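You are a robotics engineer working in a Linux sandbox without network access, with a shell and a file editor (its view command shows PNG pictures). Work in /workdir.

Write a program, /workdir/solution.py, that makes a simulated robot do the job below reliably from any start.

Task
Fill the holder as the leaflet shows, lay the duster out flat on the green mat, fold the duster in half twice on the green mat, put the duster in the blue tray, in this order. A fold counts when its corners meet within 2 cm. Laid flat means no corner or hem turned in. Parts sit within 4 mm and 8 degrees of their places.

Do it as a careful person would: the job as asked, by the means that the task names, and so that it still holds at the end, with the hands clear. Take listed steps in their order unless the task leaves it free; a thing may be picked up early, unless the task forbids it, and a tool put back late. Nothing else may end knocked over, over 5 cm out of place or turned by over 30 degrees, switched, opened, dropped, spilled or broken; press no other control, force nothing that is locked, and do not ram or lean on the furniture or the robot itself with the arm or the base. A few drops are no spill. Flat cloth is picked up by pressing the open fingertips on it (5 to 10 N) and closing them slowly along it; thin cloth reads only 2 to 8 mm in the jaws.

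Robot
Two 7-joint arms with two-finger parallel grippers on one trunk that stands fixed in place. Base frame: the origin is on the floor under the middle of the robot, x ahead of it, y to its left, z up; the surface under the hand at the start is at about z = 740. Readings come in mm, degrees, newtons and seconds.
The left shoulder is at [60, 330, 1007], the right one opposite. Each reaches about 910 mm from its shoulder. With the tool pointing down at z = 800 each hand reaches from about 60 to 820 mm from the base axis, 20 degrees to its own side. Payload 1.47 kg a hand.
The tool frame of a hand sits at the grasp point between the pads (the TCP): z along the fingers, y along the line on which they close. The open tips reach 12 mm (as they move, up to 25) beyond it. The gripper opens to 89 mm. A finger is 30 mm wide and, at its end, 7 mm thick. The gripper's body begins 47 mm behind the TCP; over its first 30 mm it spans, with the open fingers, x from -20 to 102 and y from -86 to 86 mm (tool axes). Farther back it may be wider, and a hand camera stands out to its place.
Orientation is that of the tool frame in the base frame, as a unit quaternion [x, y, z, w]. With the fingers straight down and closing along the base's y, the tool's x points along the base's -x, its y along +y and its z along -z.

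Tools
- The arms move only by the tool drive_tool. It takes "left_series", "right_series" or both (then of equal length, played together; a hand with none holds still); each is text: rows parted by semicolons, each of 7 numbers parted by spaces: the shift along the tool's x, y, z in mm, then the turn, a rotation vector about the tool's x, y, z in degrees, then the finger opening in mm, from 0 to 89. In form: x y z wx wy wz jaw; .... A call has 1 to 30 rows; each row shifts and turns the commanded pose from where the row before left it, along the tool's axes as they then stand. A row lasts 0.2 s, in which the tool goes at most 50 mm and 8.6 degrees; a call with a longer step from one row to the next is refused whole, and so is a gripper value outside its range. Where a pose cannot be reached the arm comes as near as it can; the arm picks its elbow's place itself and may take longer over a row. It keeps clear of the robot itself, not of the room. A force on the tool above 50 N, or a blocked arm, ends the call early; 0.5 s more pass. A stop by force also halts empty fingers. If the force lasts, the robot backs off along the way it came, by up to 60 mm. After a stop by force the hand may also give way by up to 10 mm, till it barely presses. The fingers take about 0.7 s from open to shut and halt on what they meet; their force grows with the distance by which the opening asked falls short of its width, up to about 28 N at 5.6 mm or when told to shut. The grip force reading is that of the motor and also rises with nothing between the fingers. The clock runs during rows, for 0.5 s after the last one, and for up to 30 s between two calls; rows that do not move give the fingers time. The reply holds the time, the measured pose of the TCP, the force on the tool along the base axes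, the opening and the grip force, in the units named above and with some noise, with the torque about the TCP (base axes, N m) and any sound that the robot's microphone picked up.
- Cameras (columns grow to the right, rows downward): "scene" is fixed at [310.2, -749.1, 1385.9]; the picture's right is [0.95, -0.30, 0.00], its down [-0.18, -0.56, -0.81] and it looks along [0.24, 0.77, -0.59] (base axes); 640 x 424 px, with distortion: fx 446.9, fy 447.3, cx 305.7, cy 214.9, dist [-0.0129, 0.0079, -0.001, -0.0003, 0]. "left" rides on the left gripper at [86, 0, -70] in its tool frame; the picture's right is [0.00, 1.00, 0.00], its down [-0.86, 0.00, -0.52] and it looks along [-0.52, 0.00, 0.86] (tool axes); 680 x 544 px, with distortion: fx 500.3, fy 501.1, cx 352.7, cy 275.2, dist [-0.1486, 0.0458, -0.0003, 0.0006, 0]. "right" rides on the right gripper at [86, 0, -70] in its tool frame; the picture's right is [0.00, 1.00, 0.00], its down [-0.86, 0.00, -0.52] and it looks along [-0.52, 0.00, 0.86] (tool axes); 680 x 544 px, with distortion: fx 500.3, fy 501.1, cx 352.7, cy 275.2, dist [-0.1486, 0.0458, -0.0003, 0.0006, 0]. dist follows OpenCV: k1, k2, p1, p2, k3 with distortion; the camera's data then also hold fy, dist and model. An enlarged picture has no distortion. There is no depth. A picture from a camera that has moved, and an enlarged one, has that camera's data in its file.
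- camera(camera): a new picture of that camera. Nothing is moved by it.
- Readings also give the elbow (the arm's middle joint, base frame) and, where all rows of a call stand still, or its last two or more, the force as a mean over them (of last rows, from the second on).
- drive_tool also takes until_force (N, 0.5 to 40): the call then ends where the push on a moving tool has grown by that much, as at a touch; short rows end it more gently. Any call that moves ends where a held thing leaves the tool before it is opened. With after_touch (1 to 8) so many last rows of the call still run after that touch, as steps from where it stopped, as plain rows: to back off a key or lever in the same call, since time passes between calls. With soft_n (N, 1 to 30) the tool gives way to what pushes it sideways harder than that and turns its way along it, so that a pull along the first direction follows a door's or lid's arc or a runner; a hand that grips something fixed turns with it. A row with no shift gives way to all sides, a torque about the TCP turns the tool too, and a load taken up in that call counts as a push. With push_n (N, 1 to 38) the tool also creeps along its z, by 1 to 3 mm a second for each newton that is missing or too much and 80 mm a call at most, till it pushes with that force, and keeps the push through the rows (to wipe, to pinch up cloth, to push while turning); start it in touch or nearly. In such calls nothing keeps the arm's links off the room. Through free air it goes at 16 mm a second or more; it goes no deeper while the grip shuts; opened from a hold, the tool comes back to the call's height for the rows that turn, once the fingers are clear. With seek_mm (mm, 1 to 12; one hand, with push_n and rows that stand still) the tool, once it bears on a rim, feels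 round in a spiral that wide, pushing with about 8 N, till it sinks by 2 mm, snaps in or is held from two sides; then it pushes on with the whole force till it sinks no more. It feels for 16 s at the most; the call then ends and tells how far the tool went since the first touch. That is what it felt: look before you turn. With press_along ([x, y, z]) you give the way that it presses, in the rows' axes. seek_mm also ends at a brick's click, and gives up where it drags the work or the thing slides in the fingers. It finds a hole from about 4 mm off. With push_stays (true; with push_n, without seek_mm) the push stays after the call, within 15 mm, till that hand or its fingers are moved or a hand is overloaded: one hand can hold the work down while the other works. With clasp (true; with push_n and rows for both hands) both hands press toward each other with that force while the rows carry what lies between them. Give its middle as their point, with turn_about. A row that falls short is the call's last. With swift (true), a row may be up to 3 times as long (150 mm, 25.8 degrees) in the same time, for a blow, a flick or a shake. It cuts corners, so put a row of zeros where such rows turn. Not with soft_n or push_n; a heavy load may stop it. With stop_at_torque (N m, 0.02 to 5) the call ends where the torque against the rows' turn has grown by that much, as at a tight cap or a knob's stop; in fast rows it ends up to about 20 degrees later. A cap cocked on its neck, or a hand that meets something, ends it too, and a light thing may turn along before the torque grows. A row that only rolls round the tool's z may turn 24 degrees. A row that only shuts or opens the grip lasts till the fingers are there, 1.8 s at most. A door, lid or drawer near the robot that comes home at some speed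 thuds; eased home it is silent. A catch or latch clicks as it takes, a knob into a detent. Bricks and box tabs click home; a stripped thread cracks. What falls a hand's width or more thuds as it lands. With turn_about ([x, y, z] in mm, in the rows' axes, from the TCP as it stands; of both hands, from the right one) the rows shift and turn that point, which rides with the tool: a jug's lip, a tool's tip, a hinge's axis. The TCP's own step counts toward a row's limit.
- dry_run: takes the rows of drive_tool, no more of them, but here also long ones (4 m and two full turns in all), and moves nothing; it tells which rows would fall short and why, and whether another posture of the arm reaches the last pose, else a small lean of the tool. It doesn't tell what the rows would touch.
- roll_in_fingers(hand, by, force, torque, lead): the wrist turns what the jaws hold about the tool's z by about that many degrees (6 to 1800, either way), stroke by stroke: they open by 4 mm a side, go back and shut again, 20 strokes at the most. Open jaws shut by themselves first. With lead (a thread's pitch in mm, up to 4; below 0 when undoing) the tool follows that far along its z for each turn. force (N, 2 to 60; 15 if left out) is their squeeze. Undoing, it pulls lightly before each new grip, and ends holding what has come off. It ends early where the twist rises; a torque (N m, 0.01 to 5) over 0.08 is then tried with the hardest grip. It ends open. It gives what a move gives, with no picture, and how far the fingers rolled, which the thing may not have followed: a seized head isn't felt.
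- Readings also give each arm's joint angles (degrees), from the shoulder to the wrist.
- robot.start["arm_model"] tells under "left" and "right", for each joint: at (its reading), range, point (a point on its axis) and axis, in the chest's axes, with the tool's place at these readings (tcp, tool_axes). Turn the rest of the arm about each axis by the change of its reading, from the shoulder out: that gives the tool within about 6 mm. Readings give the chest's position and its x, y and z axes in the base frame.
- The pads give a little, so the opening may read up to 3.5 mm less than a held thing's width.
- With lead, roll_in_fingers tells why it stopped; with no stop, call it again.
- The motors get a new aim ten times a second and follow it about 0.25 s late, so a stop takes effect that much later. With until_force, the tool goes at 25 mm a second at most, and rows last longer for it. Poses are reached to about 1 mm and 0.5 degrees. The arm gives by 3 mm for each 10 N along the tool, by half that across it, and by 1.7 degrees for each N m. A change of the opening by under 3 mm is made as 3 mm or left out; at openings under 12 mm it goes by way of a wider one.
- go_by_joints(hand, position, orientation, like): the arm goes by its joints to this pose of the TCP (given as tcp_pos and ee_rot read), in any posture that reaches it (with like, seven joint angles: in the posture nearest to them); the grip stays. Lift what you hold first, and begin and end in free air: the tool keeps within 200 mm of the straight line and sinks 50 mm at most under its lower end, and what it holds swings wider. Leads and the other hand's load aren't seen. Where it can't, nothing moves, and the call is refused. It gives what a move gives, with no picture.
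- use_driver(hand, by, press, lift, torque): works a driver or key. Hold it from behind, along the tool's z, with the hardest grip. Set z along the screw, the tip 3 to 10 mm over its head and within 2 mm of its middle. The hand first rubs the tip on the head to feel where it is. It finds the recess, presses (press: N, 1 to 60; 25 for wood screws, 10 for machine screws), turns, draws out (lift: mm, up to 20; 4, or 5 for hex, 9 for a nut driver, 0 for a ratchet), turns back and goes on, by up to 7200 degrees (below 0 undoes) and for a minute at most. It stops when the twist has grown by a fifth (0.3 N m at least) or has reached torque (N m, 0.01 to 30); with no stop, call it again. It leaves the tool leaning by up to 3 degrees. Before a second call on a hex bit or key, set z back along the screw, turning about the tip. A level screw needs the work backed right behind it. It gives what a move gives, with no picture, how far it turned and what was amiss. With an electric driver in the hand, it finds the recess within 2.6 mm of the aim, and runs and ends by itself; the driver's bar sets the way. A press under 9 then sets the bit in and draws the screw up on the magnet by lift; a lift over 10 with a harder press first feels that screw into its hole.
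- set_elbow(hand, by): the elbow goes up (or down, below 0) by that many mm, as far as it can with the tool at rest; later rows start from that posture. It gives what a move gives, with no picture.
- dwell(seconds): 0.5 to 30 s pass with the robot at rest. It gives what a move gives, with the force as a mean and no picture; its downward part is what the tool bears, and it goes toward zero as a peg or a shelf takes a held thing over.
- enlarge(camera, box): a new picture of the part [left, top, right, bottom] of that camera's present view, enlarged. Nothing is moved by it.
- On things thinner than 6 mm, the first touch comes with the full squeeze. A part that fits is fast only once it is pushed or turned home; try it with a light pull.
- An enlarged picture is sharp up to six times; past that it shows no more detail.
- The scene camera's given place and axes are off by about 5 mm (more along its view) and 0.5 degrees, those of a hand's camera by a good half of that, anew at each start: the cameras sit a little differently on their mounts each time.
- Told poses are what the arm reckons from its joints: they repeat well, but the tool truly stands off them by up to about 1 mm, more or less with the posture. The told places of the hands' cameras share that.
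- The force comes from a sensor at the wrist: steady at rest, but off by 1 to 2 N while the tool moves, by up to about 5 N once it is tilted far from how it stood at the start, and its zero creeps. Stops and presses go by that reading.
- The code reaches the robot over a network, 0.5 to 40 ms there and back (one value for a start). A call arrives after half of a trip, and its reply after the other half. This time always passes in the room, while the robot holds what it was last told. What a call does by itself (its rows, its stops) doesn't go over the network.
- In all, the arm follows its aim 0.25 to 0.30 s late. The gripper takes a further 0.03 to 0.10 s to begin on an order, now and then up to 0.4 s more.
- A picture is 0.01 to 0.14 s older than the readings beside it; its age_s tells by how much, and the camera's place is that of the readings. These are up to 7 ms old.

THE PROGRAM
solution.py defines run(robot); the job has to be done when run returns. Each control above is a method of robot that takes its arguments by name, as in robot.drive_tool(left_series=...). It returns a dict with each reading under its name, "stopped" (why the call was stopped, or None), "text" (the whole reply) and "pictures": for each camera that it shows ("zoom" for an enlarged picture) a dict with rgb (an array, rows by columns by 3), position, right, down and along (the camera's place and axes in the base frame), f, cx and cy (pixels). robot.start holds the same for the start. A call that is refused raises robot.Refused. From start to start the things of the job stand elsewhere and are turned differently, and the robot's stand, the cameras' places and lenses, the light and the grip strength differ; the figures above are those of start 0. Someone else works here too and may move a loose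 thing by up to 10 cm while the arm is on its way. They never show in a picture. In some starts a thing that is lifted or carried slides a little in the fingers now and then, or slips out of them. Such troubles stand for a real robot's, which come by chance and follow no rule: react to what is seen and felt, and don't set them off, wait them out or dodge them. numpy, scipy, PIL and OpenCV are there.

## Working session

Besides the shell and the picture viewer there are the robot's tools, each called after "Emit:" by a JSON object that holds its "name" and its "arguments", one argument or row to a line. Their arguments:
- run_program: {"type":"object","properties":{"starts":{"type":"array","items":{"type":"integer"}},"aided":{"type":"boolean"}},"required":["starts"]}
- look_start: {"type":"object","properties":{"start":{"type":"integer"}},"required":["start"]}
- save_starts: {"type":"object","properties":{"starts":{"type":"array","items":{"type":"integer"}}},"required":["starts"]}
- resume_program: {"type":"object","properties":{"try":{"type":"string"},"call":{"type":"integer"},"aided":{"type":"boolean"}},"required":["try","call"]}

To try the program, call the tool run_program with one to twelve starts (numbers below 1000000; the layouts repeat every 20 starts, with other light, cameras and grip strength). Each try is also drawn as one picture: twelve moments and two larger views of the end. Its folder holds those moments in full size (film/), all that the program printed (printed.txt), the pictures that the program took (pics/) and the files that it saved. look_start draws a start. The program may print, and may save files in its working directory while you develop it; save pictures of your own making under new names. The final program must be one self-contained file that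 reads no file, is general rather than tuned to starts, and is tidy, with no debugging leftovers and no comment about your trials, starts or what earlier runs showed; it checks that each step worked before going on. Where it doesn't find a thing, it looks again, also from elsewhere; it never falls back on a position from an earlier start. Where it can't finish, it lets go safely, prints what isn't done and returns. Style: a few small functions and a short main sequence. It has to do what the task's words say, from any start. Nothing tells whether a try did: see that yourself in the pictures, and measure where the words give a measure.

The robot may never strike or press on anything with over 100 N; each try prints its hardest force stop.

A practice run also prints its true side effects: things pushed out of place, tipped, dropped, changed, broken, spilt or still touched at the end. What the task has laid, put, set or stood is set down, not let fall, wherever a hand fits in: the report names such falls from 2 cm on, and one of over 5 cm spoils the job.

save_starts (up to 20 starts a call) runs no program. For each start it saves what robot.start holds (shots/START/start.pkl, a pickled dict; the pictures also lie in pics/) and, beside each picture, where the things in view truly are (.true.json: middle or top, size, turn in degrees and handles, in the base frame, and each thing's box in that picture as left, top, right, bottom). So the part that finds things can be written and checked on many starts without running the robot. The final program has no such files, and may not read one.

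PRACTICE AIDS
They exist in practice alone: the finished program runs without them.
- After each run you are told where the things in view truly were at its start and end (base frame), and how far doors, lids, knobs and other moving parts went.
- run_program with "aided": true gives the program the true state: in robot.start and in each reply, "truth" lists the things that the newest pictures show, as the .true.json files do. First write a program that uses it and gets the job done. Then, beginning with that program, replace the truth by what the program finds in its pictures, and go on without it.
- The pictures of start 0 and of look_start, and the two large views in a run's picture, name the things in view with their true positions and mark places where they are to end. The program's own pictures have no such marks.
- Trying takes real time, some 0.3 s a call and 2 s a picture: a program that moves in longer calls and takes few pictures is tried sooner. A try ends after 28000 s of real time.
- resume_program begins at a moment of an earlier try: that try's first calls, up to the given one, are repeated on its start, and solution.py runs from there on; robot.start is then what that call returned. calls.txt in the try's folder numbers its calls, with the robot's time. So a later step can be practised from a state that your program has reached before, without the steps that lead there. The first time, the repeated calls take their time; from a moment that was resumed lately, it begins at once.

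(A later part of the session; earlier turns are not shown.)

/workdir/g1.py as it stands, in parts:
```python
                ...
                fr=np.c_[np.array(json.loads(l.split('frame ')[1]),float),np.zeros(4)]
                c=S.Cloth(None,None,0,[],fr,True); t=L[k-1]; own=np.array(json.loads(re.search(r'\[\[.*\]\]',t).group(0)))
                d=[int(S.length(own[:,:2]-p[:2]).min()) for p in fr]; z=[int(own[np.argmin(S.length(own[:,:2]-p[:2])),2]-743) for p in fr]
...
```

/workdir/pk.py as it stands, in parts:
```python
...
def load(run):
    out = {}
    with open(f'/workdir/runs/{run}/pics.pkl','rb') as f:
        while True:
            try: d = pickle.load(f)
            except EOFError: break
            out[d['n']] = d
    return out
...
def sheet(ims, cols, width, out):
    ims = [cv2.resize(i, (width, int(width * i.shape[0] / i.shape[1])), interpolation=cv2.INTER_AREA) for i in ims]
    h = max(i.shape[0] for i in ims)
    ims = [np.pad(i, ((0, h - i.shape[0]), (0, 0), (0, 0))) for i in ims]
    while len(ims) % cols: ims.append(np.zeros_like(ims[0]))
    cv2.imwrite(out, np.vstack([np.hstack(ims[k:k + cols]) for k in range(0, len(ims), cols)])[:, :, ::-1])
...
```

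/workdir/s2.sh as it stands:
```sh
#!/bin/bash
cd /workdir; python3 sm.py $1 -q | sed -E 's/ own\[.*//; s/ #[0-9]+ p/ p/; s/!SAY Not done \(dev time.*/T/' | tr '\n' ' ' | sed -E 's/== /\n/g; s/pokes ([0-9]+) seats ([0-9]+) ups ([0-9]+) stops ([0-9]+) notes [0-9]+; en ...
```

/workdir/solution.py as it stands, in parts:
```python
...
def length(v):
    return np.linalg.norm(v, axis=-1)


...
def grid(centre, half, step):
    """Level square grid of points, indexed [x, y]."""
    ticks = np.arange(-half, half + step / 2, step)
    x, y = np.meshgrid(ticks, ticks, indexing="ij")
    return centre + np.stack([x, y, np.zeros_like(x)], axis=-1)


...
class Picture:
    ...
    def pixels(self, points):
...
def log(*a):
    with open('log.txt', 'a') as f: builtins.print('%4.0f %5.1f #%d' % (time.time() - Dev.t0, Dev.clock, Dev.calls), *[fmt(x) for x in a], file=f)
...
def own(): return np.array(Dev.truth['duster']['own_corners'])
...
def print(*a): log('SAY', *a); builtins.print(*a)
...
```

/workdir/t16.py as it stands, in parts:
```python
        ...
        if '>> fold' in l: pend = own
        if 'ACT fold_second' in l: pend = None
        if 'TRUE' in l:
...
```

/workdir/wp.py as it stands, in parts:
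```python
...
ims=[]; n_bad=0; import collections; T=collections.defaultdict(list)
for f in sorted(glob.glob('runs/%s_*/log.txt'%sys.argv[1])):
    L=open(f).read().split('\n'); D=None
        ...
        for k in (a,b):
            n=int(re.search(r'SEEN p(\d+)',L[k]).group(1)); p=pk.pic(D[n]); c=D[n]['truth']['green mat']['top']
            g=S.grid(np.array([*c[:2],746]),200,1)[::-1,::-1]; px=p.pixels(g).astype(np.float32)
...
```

```bash
cd /workdir; ./s2.sh 085 | sed -E 's/!NOTE [^!]*degrees?\)?/N/g; s/Pk[-0-9.]+ //g; s/ own\[\[[^]]*\]\]//g' | cut -c1-700
```

```text
085_start200 H0,5,0,0 2426s 23 D 30 S 90 w5 90 w7 90 w0 86 w1 92 w3 87 w6 88 S 41 S 65 S 99 w3 94 S 97 p44 
  F1 51 p47 d[2,5,8,2] e[140,285,140,277] GAP[[-1,-2,3],[16,3,2]] Ps [3,16] [2,-1] 273 Pj7 5.90 Pj0 8.50 Pj7 10.40 Pj0 4.00 
  F2 29 p50 d[5,13,17,3] e[148,151,159,145]  S 60 S 98 w3 96 w0 96 p60 
  F1 50 p63 d[2,5,3,1] e[140,279,138,273] GAP[[6,-3,13],[-1,0,3]] Ps [3,6] [0,-1] 277 Pj7 11.50 Pj0 3.60 Pj0 4.00 Pj7 6.50 
  F2 26 p66 d[3,6,2,4] e[146,144,140,140]  
  PUT 26 p69 d[6,6,4,5] e[142,143,141,140]  All done. 
085_start201 H3,6,0,1 6402s 25 D 37 S 90 S 86 w0 86 S 95 w3 89 S 96 S 99 w1 98 p47 
  F1 50 p50 d[3,9,5,3] e[139,282,140,276] GAP[[15,2,21],[2,1,1]] Ps [1,2] [-2,15] 272 !LOST Pj7 6.50 Pj0 4.30 Pj7 5.90 
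  F2 26 p53 d[5,3,5,4] e[141,142,144,140]  !LOST 
  PUT 26 p56 d[5,4,6,4] e[141,142,146,142]  
  PUT 25 p61 d[5,5,7,19] e[141,142,141,141]  D 27 S 54 S 94 w2 96 w0 59 S 95 S 95 w0 91 w1 92 S 95 w0 89 S 95 w2 97 p91 
  F1 50 p94 d[3,6,5,1] e[139,282,140,276] GAP[[-1,1,3],[2,-2,15]] Ps [-2,2] [-1,-1] 268 Pj7 4.70 Pj0 4.30 Pj7 6.80 
  F2 27 p97 d[13,13,13,19] e[146,137,176,142]  S 29 S 58 S 58 S 38 S 75 S 98 w3 98 no w2 98 S 96 w3 96 S 94 w2 88 w3 88 N s D 34 S 71 S 93 w1 92 w0 94 S 93 S 86 w5 95 w2 99 S 97 S 98 p144 
  F1 51 p147 d[5,5,5,2] e[139,280,138,280] GAP[[1,1,2],[1,3,12]] Ps [3,1] [-1,1] 272 Pj7 5.90 Pj0 3.70 Pj7 6.50 
  F2 27 p150 d[5,8,24,3] e[143,148,163,138]  S 32 D 42 S 69 S 86 S 96 w1 96 w0 98 p166 
  F1 51 p169 d[3,5,3,2] e[140,281,140,278] GAP[[3,-4,9],[9,3,5]] Ps [3,9] [4,3] 277 Pj7 8.10 Pj0 8.10 Pj0 8.40 Pj7 4.70 
  F2 28 p172 d[5,7,15,8] e[143,151,169,137]  Not done (out of time): fold it twice, put it in the tray. 
085_start202 H0,5,0,0 5008s 21 D 34 S 61 S 95 p31 
  F1 50 p34 d[2,6,4,2] e[141,283,139,275] GAP[[1,3,4],[3,9,7]] Ps [-3,1] [9,3] 276 Pj7 6.50 Pj0 4.10 Pj7 5.60 
  F2 21 p37 d[24,17,6,19] e[120,133,137,165]  D 21 D 24 S 74 S 97 w3 98 w2 98 S 96 w2 88 w3 86 w5 88 w7 91 w6 92 w1 92 S 97 p63 
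  F1 50 p66 d[3,5,7,2] e[138,284,138,273] GAP[[3,-6,2],[4,-8,5]] Ps [6,3] [-8,4] 273 Pj7 6.50 Pj0 4.10 Pj7 6.80 
  F2 28 p69 d[8,21,21,16] e[161,162,151,135]  P0.00 !miss S 28 D 27 S 31 D 29 D 37 S 95 !STOP  (right hand): the arm was blocked !NOTE the r !STOP  (right hand): the arm was blocked (forearm on the other arm) !NOTE the l !STOP  (left hand): the arm was blocked (arm near the other arm) !NOTE the l N w3 N N N 95 w1 91 S 96 w2 91 w0 86 w5 85 w3 92 p94 
  F1 48 p97 d[2,7,6,2] e[140,278,140,264] GAP[[1,-3,6],[5,4,16]] Ps [3,1] [4,5] 273 Pj7 8.00 Pj0 8.00 Pj0 4.10 Pj7 7.10 
  F2 26 p100 d[5,28,20,6] e[155,165,134,140]  S 62 S 78 S 74 S 82 S 95 !LOST w1 83 S 92 w2 85 w5 87 w3 91 w7 94 p123 
  F1 49 p126 d[4,9,5,2] e[140,282,140,270] GAP[[4,1,12],[3,1,1]] Ps [-1,4] [1,3] 274 !LOST Pj7 7.10 Pj0 5.30 
  F2 25 p129 d[10,3,6,9] e[141,143,140,139]  
  PUT 27 p132 d[3,4,15,14] e[139,151,145,145]  All done. 
085_start203 H0,5,0,0 4796s 22 D 36 S 69 S 98 no w3 98 S 99 p33 
  F1 50 p36 d[3,6,5,2] e[137,282,137,278] GAP[[3,0,2],[4,0,3]] Ps [0,4] [0,3] 274 Pj7 6.00 Pj0 4.80 Pj7 5.30 
  F2 27 p39 d[5,7,12,4] e[141,142,155,142]  S 26 D 41 S 60 S 91 S 96 w2 96 w0 96 w1 94 w3 92 !LOST w5 95 p58 
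  F1 49 p61 d[3,8,6,1] e[140,280,139,266] GAP[[4,-6,17],[0,-1,2]] Ps [-1,0] [6,4] 274 Pj7 6.70 Pj0 3.60 Pj7 5.50 
  F2 26 p64 d[5,4,7,3] e[141,144,143,139]  
  PUT 26 p67 d[8,4,6,2] e[142,143,144,139]  
  PUT 26 p70 d[8,4,6,3] e[141,143,145,139]  
  PUT 26 p73 d[9,4,7,2] e[141,143,145,139]  
  PUT 26 p76 d[10,4,7,2] e[141,143,145,139]  S 58 S 54 S 94 w1 88 w3 89 w0 90 !LOST S 95 w0 86 w5 88 w2 89 S 94 w0 94 p97 
  F1 49 p100 d[4,7,3,2] e[138,280,137,276] GAP[[-6,7,2],[7,2,13]] Ps [2,7] [7,6] 272 Pj7 6.00 Pj0 4.80 Pj7 4.10 
  F2 27 p103 d[8,25,28,4] e[150,157,170,138]  S 31 S 33 D 37 S 33 D 37 S 89 w4 89 w1 91 p123 
  F1 47 p126 d[8,8,4,3] e[139,275,139,269] GAP[[-4,-25,1],[6,11,11]] Ps [11,6] [25,-4] 275 !LOST Pj7 6.50 Pj0 4.30 Pj7 5.30 
  F2 26 p129 d[5,4,11,4] e[139,146,145,139]  !LOST 
  PUT 25 p132 d[9,12,10,5] e[151,144,142,130]  
  PUT 26 p135 d[6,7,3,3] e[142,145,138,139]  All done. 
085_start204 H2,5,0,0 4581s 21 D 42 S 63 S 78 S 93 w2 95 w0 97 S 94 w0 90 w5 91 w2 88 w7 88 w4 88 w6 88 w1 88 !miss S 90 w0 89 w5 90 w4 90 S 93 w2 94 p51 
  F1 48 p54 d[3,5,6,2] e[137,280,135,275] GAP[[5,-8,0],[0,2,2]] Ps [2,0] [8,5] 275 Pj7 5.90 Pj0 4.00 Pj7 6.90 
  F2 29 p57 d[6,14,30,14] e[148,165,166,144]  !LOST S 36 S 78 S 76 S 78 S 79 S 73 S 79 S 76 S 92 w2 85 w5 92 p83 
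  F1 47 p86 d[3,12,4,1] e[139,279,136,270] GAP[[12,1,16],[2,2,7]] Ps [2,2] [-1,12] 271 Pj7 5.90 Pj0 5.00 Pj7 6.30 
  F2 26 p89 d[13,10,14,4] e[143,142,158,137]  S 27 !LOST P2.30 S 56 S 90 w0 86 w3 86 w1 88 w4 90 w5 90 w6 92 w2 93 S 95 w3 92 S 95 p111 
  F1 49 p114 d[3,8,2,2] e[138,279,136,272] GAP[[-5,0,0],[1,6,2]] Ps [6,1] [0,5] 278 Pj7 7.30 Pj0 5.90 Pj7 7.30 
  F2 26 p117 d[5,3,7,3] e[141,140,146,139]  
  PUT 26 p120 d[3,7,4,6] e[142,152,139,140]  All done. 
085_start206 H12,5,0,0 5390s 22 D 32 S 59 S 70 S 94 w0 96 p33 
  F1 49 p36 d[4,4,3,2] e[138,279,135,274] GAP[[0,5,2],[2,-5,0]] Ps [-5,0] [5,-2] 275 Pj7 11.20 Pj0 9.50 Pj0 4.40 Pj7 6.80 
  F2 26 p39 d[3,6,3,4] e[144,144,141,140]  
  PUT 27 p42 d[7,18,3,14] e[142,166,137,148]  S 22 S 42 S 54 S 72 S 92 w1 86 w5 87 w3 88 w0 90 S 92 w0 90 w1 91 S 80 S 95 w0 89 w2 91 S 94 w1 95 S 94 w2 94 S 96 p78 
  F1 48 p81 d[2,4,13,2] e[135,278,139,274] GAP[[12,-5,3],[2,-6,4]] S 48 S* 50 !LOST S* 25 D 38 !LOST S 34 S 32 S 60 S 88 w0 91 w2 87 w3 89 w1 89 w4 89 S 85 w2 84 w3 91 w1 91 S 95 w2 88 w3 90 S 92 p117 
  F1 49 p120 d[2,6,4,1] e[138,278,137,271] GAP[[1,-5,5],[0,0,9]] Ps [5,1] [0,0] 277 !LOST Pj7 7.10 Pj0 4.10 Pj7 6.80 
  F2 26 p123 d[4,6,4,5] e[145,145,143,141]  
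  PUT 25 p126 d[12,9,5,7] e[138,140,140,139]  All done. 
085_start207 H2,5,0,0 1400s 22 D 39 S 89 w1 87 w0 93 w3 93 S 92 no w0 92 S 98 w3 98 p37 
  F1 50 p40 d[4,3,4,3] e[138,277,139,279] GAP[[2,-2,4],[1,5,2]] Ps [2,2] [5,1] 277 Pj7 10.40 Pj0 8.50 Pj0 3.60 Pj7 6.00 
  F2 26 p43 d[4,5,4,4] e[145,143,140,139]  
  PUT 26 p46 d[9,7,3,6] e[143,142,141,140]  All done. 
085_start208 H3,5,0,0 4621s 23 D 44 S 96 w3 99 S 98 w0 99 p33 
  F1 50 p36 d[2,4,7,2] e[140,282,138,277] GAP[[2,-6,6],[16,-4,2]] Ps [-4,16] [6,2] 273 Pj7 4.80 Pj0 4.10 Pj7 10.70 Pj0 10.00 
  F2 30 p39 d[23,9,21,43] e[159,147,186,169]  D 44 !miss S 42 S* 36 D 53 !LOST S 73 !LOST S 89 w1 80 S 84 w2 85 w0 85 no w3 85 w5 82 S 94 S 85 p68 D 34 S 66 S 80 !STOP  (right hand): the force on the tool passed its limit at 50 N (the readings are from after the stop) S 86 !STOP  (right hand): the force on the tool passed its limit at 50 N (the readings are from after the stop) w0 83 S 95 w2 95 p78 
  F1 49 p81 d[2,9,8,2] e[142,277,141,271] GAP[[-4,-12,0],[3,11,10]] Ps [12,-4] [11,3] 269 !LOST Pj7 6.70 Pj0 4.40 Pj7 5.90 
  F2 26 p84 d[4,7,4,4] e[140,142,144,141]  
  PUT 27 p87 d[4,9,9,10] e[140,157,141,143]  S 28 S 51 S 54 S* 43 S* 33 S 77 S 90 w0 94 w2 87 w3 91 S 99 p110 
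  F1 51 p113 d[3,8,3,3] e[142,284,139,279] GAP[[6,-4,2],[0,-5,2]] Ps [4,6] [-5,0] 271 !LOST !LOST Pj7 6.70 Pj0 4.10 Pj7 5.20 
  F2 26 p116 d[6,3,3,4] e[144,145,141,142]  
  PUT 26 p119 d[5,5,3,8] e[143,142,142,142]  All done. 
085_start210 H0,5,0,0 6489s 25 D 47 S 58 S 91 S 95 p35 
  F1 49 p38 d[4,3,3,2] e[137,275,137,277] GAP[[5,-2,11],[-2,3,3]] Ps [3,-2] [2,5] 277 Pj7 5.20 Pj0 4.00 Pj7 6.50 
  F2 30 p41 d[10,10,25,6] e[156,151,180,142]  S 32 D 33 S 38 !miss S 38 D 33 S 50 S 66 S 75 S 90 w0 87 w5 89 w3 95 S 86 w5 86 w7 89 w2 88 w3 89 S 93 S 96 p78 
  F1 49 p81 d[2,6,3,1] e[137,279,137,273] GAP[[3,9,8],[-2,5,4]] Ps [5,-2] [-9,3] 269 Pj7 6.50 Pj0 8.80 Pj7 4.80 
  F2 30 p84 d[13,16,17,2] e[157,156,171,140]  S 26 !STOP  (right hand): the force on the tool passed its limit at 50 N (the readings are from after the stop) P0.80 !miss S 28 P0.00 !miss S 27 S 45 S 95 S 95 w1 93 p103 
  F1 49 p106 d[2,6,5,3] e[137,283,138,270] GAP[[-4,-9,1],[-1,15,7]] Ps [15,-1] [-9,4] 276 Pj7 6.00 Pj0 6.50 Pj7 5.20 
  F2 27 p109 d[9,11,10,8] e[147,142,166,138]  P0.50 !miss S 27 P0.00 !miss S 29 !LOST P0.00 !miss S 29 P2.00 S 27 !LOST S 30 S 86 w5 86 w7 92 !LOST w3 83 S 94 S 93 !LOST !LOST !miss S 93 S 94 w0 88 w5 90 w2 92 S 95 w1 95 S 95 w2 88 w3 94 S 94 S 96 w0 89 w1 91 p152 
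  F1 48 p155 d[9,11,5,3] e[139,278,136,268] GAP[[5,-7,17],[4,1,1]] Ps [1,4] [7,5] 273 Pj7 6.50 Pj0 5.20 Pj7 11.20 Pj0 11.20 
  F2 32 p158 d[9,45,48,4] e[184,186,182,149]  Not done (out of time): fold it twice, put it in the tray. 
085_start212 H0,5,0,0 6912s 24 D 40 S 79 S 85 w2 83 S 92 S 96 S 96 S 97 S 95 w0 91 w2 90 w5 91 S 95 S 95 w0 95 w2 89 S 95 S 95 w2 90 w0 88 S 94 S 96 w2 88 w0 89 w5 88 S 94 S 96 w2 89 w0 92 w5 93 S 95 S 95 w0 88 w2 89 w5 90 w4 90 S 94 S 95 w0 95 w2 91 S 95 S 94 w0 88 w5 90 w2 90 w7 91 S 87 w0 87 w1 93 S 94 w0 90 w5 92 w2 92 S 87 w0 85 w1 94 S 93 w0 93 S 95 S 94 w0 95 p115 
  F1 50 p118 d[2,7,2,2] e[140,280,134,277] GAP[[2,4,4],[-6,-16,4]] Ps [-4,2] [16,6] 273 Pj7 6.00 Pj0 4.70 Pj7 6.80 
  F2 27 p121 d[4,25,11,3] e[160,149,146,137]  S 31 S 49 !LOST S 95 w2 88 w3 89 w0 92 S 94 w3 91 w0 89 w5 90 w7 82 S 95 w0 96 S 94 w3 90 w1 87 w0 88 w2 90 !miss S 86 w0 85 w1 85 w5 84 w7 84 !miss S 80 S 97 w2 90 w0 92 S 95 w1 94 S 95 w0 95 w2 90 S 97 p172 
  F1 50 p175 d[3,5,6,2] e[137,278,137,278] GAP[[5,-2,12],[-3,-5,6]] Ps [2,5] [-5,-3] 266 Pj7 10.40 Pj0 9.10 Pj0 5.70 Pj7 9.60 Pj0 6.50 
  F2 29 p178 d[8,17,12,5] e[163,149,153,143]  Not done (out of time): fold it twice, put it in the tray. 
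085_start215 H46,14,2,3 4508s 21 D 33 S 88 w5 88 w7 90 w2 89 w3 88 w0 83 !miss S 86 w5 86 w7 87 w2 82 !LOST S 94 w1 95 p95 
  F1 50 p98 d[3,5,2,2] e[140,280,140,278] GAP[[1,-3,2],[6,3,13]] Ps [3,1] [3,6] 276 Pj7 6.40 Pj0 3.60 Pj7 5.60 
  F2 27 p101 d[5,8,5,6] e[155,143,141,142]  P0.40 !miss S 27 S 26 !LOST P1.60 S 61 !LOST !miss S 61 !miss S 60 S 62 S 84 S 96 w0 97 p122 
  F1 50 p125 d[2,6,3,5] e[140,278,138,278] GAP[[-2,-2,2],[2,4,4]] Ps [2,-2] [4,2] 272 Pj7 6.00 Pj0 3.60 Pj7 6.00 
  F2 27 p128 d[6,17,12,12] e[155,157,140,141]  S 24 S 26 D 32 S 86 w0 88 w1 93 w3 91 !LOST S 95 w1 95 p146 
  F1 50 p149 d[12,5,3,2] e[139,280,139,274] GAP[[0,-8,12],[1,0,11]] Ps [8,0] [0,1] 275 Pj7 6.40 Pj0 4.00 Pj7 5.60 
  F2 26 p152 d[5,8,10,4] e[147,145,140,142]  
  PUT 26 p155 d[5,13,10,5] e[146,151,139,142]  All done. 
085_start219 H3,6,1,0 7029s 23 D 37 S 54 S 90 w2 78 D 31 D 29 S 65 S 91 w0 91 p44 
  F1 49 p47 d[2,5,3,2] e[139,279,137,267] GAP[[1,11,2],[-1,-3,12]] Ps [11,-1] [-3,-1] 271 Pj7 5.60 Pj0 4.00 Pj7 5.90 
  F2 26 p50 d[11,12,8,7] e[145,142,142,143]  D 27 D 40 S 45 S 42 S 92 S 91 w2 95 w3 95 w7 94 w0 91 w5 91 S 80 S 90 w2 87 w5 87 w7 83 S 86 no w2 86 w3 81 !miss S 79 S 92 w2 93 w3 93 w7 93 S 88 !LOST S 38 S 89 no w2 89 no w3 89 S 94 w0 88 w5 89 w2 90 S 82 S 93 w6 91 w3 93 !LOST S 42 S 45 S* 37 S 34 S 34 S 31 !LOST S 24 !STOP  (right hand): the force on the tool passed its limit at 50 N (the readings are from after the stop) !STOP  (left hand): the arm was blocked S 28 !LOST !LOST S 36 !STOP  (right hand): the force on the tool passed its limit at 50 N (the readings are from after the stop) !LOST S 33 !LOST D 28 !LOST D 28 !LOST !STOP  (left hand): the arm was blocked S 22 !LOST !STOP  (left ha
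```

```bash
cd /workdir; cat > f3.py <<'E'
import glob,re,json,sys,numpy as np,pk,cv2
import solution as S
np.set_printoptions(suppress=True,precision=0,linewidth=200)
ims=[]
for f in sorted(glob.glob('runs/%s_*/log.txt'%sys.argv[1])):
    L=open(f).read().split('\n'); D=None
    for k in [k for k,l in enumerate(L) if 'ACT fold_second' in l]:
        j=max(m for m in range(k) if '>> fold' in L[m]); blk=L[j:k]
        h=[m for m,l in enumerate(blk) if 'HELD' in l]
        i=next((m for m in range(k,len(L)) if 'SEEN' in L[m]),None)
        if not h or not i: continue
        D=D or pk.load(f.split('/')[1]); n=int(re.search(r'SEEN p(\d+)',L[i]).group(1))
        fr=np.array(json.loads(L[i].split('frame ')[1])); c=fr.mean(0); own=np.array(json.loads(re.search(r'\[\[.*\]\]',L[i-1]).group(0)))
        j7=[m for m,l in enumerate(blk) if 'pinch j' in l]
        mv=[l for l in blk[j7[-1]:h[0]] if re.search('mv [lr] ',l)]
        hems=re.search('mv ([lr])',[l for l in blk[:j7[-1]] if re.search('mv [lr] ',l)][-1]).group(1)
        w=lambda s:[float(re.search(r' w (\S+)',l).group(1)) for l in mv if 'mv '+s in l]
        pose=json.loads(re.search(r'\[.*?\]',mv[2]).group(0)) if len(mv)>2 else [0]*6
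        k0=np.argmin(S.length(fr-own[:,:2].mean(0))); o=own[np.argsort(own[:,2])]-[*fr[k0],743]
        g=S.length(own[:,None,:2]-own[:,:2]).max()
        print(f[14:17],'p%d'%n,'#'+L[j].split('#')[1].split()[0],hems,' '.join(blk[m].split('pinch ')[1].replace(' ',':')[:-1] for m in j7),'h',w(hems),'c',w('l' if hems=='r' else 'r'),'tip%d'%abs(pose[5]),'GAP %d'%g,str(o.tolist()).replace(' ','').replace('],[',' '))
        p=pk.pic(D[n]); G=S.grid(np.array([*c[:2],748]),110,0.8)[::-1,::-1]; px=p.pixels(G).astype(np.float32)
        im=cv2.remap(p.raw,px[...,0],px[...,1],2); cv2.putText(im,'%s p%d %s g%d'%(f[14:17],n,hems,g),(5,20),0,0.6,(255,255,255),2); ims.append(im)
pk.sheet(ims,7,230,'v/a.jpg')
E
python3 f3.py 085
```

```text
200 p50 #290 r j7:5.9 j0:8.5 j7:10.4 j0:4.0 h [4.0, 4.0, 4.0] c [8.5, 3.2, 3.2] tip31 GAP 38 [[2,15,0 17,1,0 25,11,1 39,25,3]]
200 p66 #402 l j7:11.5 j0:3.6 j0:4.0 j7:6.5 h [6.5, 6.5, 6.8] c [4.0, 3.6, 3.6] tip31 GAP 8 [[10,-5,0 3,-5,2 2,-9,3 5,-3,8]]
201 p53 #268 r j7:6.5 j0:4.3 j7:5.9 h [5.9, 5.6, 5.9] c [4.3, 4.0, 4.0] tip32 GAP 16 [[7,4,1 2,4,2 3,7,7 5,20,27]]
201 p97 #555 r j7:4.7 j0:4.3 j7:6.8 h [6.5, 5.9, 5.9] c [4.3, 4.0, 4.3] tip32 GAP 29 [[8,-2,-5 28,-23,0 22,-13,0 28,-15,11]]
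201 p150 #982 r j7:5.9 j0:3.7 j7:6.5 h [5.9, 5.9, 5.9] c [3.7, 3.7, 3.7] tip32 GAP 34 [[24,9,0 -1,28,8 22,12,13 25,6,15]]
201 p172 #1143 r j7:8.1 j0:8.1 j0:8.4 j7:4.7 h [4.7, 4.7, 4.7] c [8.4, 3.7, 4.0] tip32 GAP 52 [[18,16,0 0,17,0 33,9,19 50,2,22]]
202 p37 #152 l j7:6.5 j0:4.1 j7:5.6 h [5.6, 6.8, 6.8] c [4.1, 4.1, 4.4] tip32 GAP 67 [[23,-34,0 25,11,4 40,31,9 9,-11,13]]
202 p69 #395 l j7:6.5 j0:4.1 j7:6.8 h [6.0, 6.0, 6.5] c [4.1, 4.1, 4.1] tip32 GAP 37 [[26,2,0 23,-20,0 7,-20,0 5,-29,4]]
202 p100 #632 l j7:8.0 j0:8.0 j0:4.1 j7:7.1 h [7.1, 6.8, 6.5] c [4.1, 4.1, 4.1] tip32 GAP 48 [[33,-1,0 5,-41,2 27,-4,7 32,-25,22]]
202 p129 #856 r j7:7.1 j0:5.3 h [5.3, 4.1, 4.1] c [15.1, 13.3, 13.3, 13.3, 7.7, 7.1] tip0 GAP 13 [[1,-5,0 13,-11,8 0,-9,10 1,-4,10]]
203 p39 #172 r j7:6.0 j0:4.8 j7:5.3 h [4.8, 4.8, 4.8] c [4.8, 4.8, 4.8] tip32 GAP 19 [[-2,12,4 15,3,5 12,2,6 -1,9,7]]
203 p64 #363 r j7:6.7 j0:3.6 j7:5.5 h [5.5, 5.3, 6.0] c [3.6, 3.6, 3.6] tip32 GAP 9 [[0,1,0 2,-3,1 -2,4,1 7,5,21]]
203 p103 #649 r j7:6.0 j0:4.8 j7:4.1 h [4.1, 4.1, 4.1] c [4.8, 4.3, 4.3] tip32 GAP 70 [[38,-7,0 21,2,6 1,42,6 51,-7,8]]
203 p129 #828 r j7:6.5 j0:4.3 j7:5.3 h [5.3, 5.3, 5.5] c [4.1, 4.1, 4.1] tip32 GAP 25 [[2,8,0 -4,9,2 19,5,5 -4,15,9]]
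204 p57 #360 r j7:5.9 j0:4.0 j7:6.9 h [6.9, 6.3, 6.9] c [4.0, 4.0, 4.0] tip32 GAP 47 [[5,28,-1 36,-5,0 52,21,12 34,21,12]]
204 p89 #613 r j7:5.9 j0:5.0 j7:6.3 h [5.9, 5.9, 6.9] c [5.0, 3.3, 3.6] tip32 GAP 30 [[2,11,0 21,-1,1 27,-2,3 31,2,22]]
204 p117 #840 r j7:7.3 j0:5.9 j7:7.3 h [6.9, 6.9, 6.9] c [5.9, 4.3, 4.3] tip32 GAP 18 [[16,-2,3 -1,4,4 0,8,5 5,2,7]]
206 p39 #223 l j7:11.2 j0:9.5 j0:4.4 j7:6.8 h [6.5, 6.5, 6.5] c [4.4, 4.4, 4.4] tip32 GAP 15 [[7,-12,0 14,-3,1 2,-13,11 7,-9,11]]
206 p123 #941 l j7:7.1 j0:4.1 j7:6.8 h [6.5, 6.0, 7.1] c [4.1, 3.6, 4.1] tip32 GAP 11 [[3,-16,1 6,-11,2 13,-11,2 8,-8,16]]
207 p43 #216 l j7:10.4 j0:8.5 j0:3.6 j7:6.0 h [6.0, 6.0, 6.8] c [3.6, 3.6, 3.6] tip32 GAP 9 [[13,-3,0 7,-2,1 6,-4,3 15,-1,3]]
208 p39 #187 r j7:4.8 j0:4.1 j7:10.7 j0:10.0 h [10.0, 2.2, 2.2] c [4.1, 4.1, 3.7] tip32 GAP 100 [[10,21,0 41,-23,5 20,-7,6 85,-46,14]]
208 p84 #555 l j7:6.7 j0:4.4 j7:5.9 h [5.9, 5.5, 5.5] c [4.4, 4.4, 4.4] tip32 GAP 16 [[3,-16,13 18,-11,13 5,-17,28 19,-17,35]]
208 p116 #805 l j7:6.7 j0:4.1 j7:5.2 h [5.2, 5.2, 5.5] c [4.1, 4.1, 4.1] tip32 GAP 8 [[10,-15,4 5,-13,8 6,-13,11 3,-10,13]]
210 p41 #176 r j7:5.2 j0:4.0 j7:6.5 h [5.5, 5.2, 6.0] c [4.0, 3.5, 4.0] tip32 GAP 46 [[1,25,0 39,-2,0 27,14,3 40,10,15]]
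210 p84 #522 r j7:6.5 j0:8.8 j7:4.8 h [4.8, 4.8, 5.5] c [8.8, 4.8, 4.0] tip32 GAP 37 [[34,-1,0 1,17,3 32,14,13 30,12,21]]
210 p109 #700 r j7:6.0 j0:6.5 j7:5.2 h [5.2, 5.2, 4.8] c [6.5, 4.5, 4.5] tip32 GAP 32 [[32,0,0 2,12,3 29,6,7 30,4,14]]
210 p158 #1118 r j7:6.5 j0:5.2 j7:11.2 j0:11.2 h [11.2, 8.8, 9.2] c [5.2, 4.8, 4.8] tip32 GAP 99 [[-3,80,1 38,26,4 3,88,11 60,7,14]]
212 p121 #925 l j7:6.0 j0:4.7 j7:6.8 h [5.7, 5.2, 6.5] c [4.4, 4.4, 3.9] tip32 GAP 41 [[4,-30,0 24,-10,2 42,-13,8 28,-6,14]]
212 p178 #1423 l j7:10.4 j0:9.1 j0:5.7 j7:9.6 j0:6.5 h [6.0, 3.6, 3.1] c [5.7, 5.2, 4.7] tip31 GAP 39 [[34,-16,0 19,-5,4 44,-11,4 7,-25,9]]
215 p101 #606 l j7:6.4 j0:3.6 j7:5.6 h [5.6, 5.6, 5.6] c [3.6, 3.6, 3.6] tip32 GAP 22 [[12,-9,0 28,0,3 11,-14,3 24,-8,18]]
215 p128 #813 l j7:6.0 j0:3.6 j7:6.0 h [6.0, 6.0, 6.0] c [3.6, 3.6, 3.6] tip32 GAP 30 [[15,-17,0 30,-5,1 10,-28,11 27,-23,14]]
215 p152 #998 l j7:6.4 j0:4.0 j7:5.6 h [5.2, 5.2, 5.2] c [4.0, 3.6, 3.6] tip32 GAP 20 [[27,-1,0 10,-10,4 11,-14,5 19,-8,18]]
219 p50 #258 l j7:5.6 j0:4.0 j7:5.9 h [5.6, 5.6, 6.5] c [4.0, 4.0, 4.0] tip32 GAP 26 [[26,-4,0 4,-9,1 2,-15,3 15,-2,12]]
```

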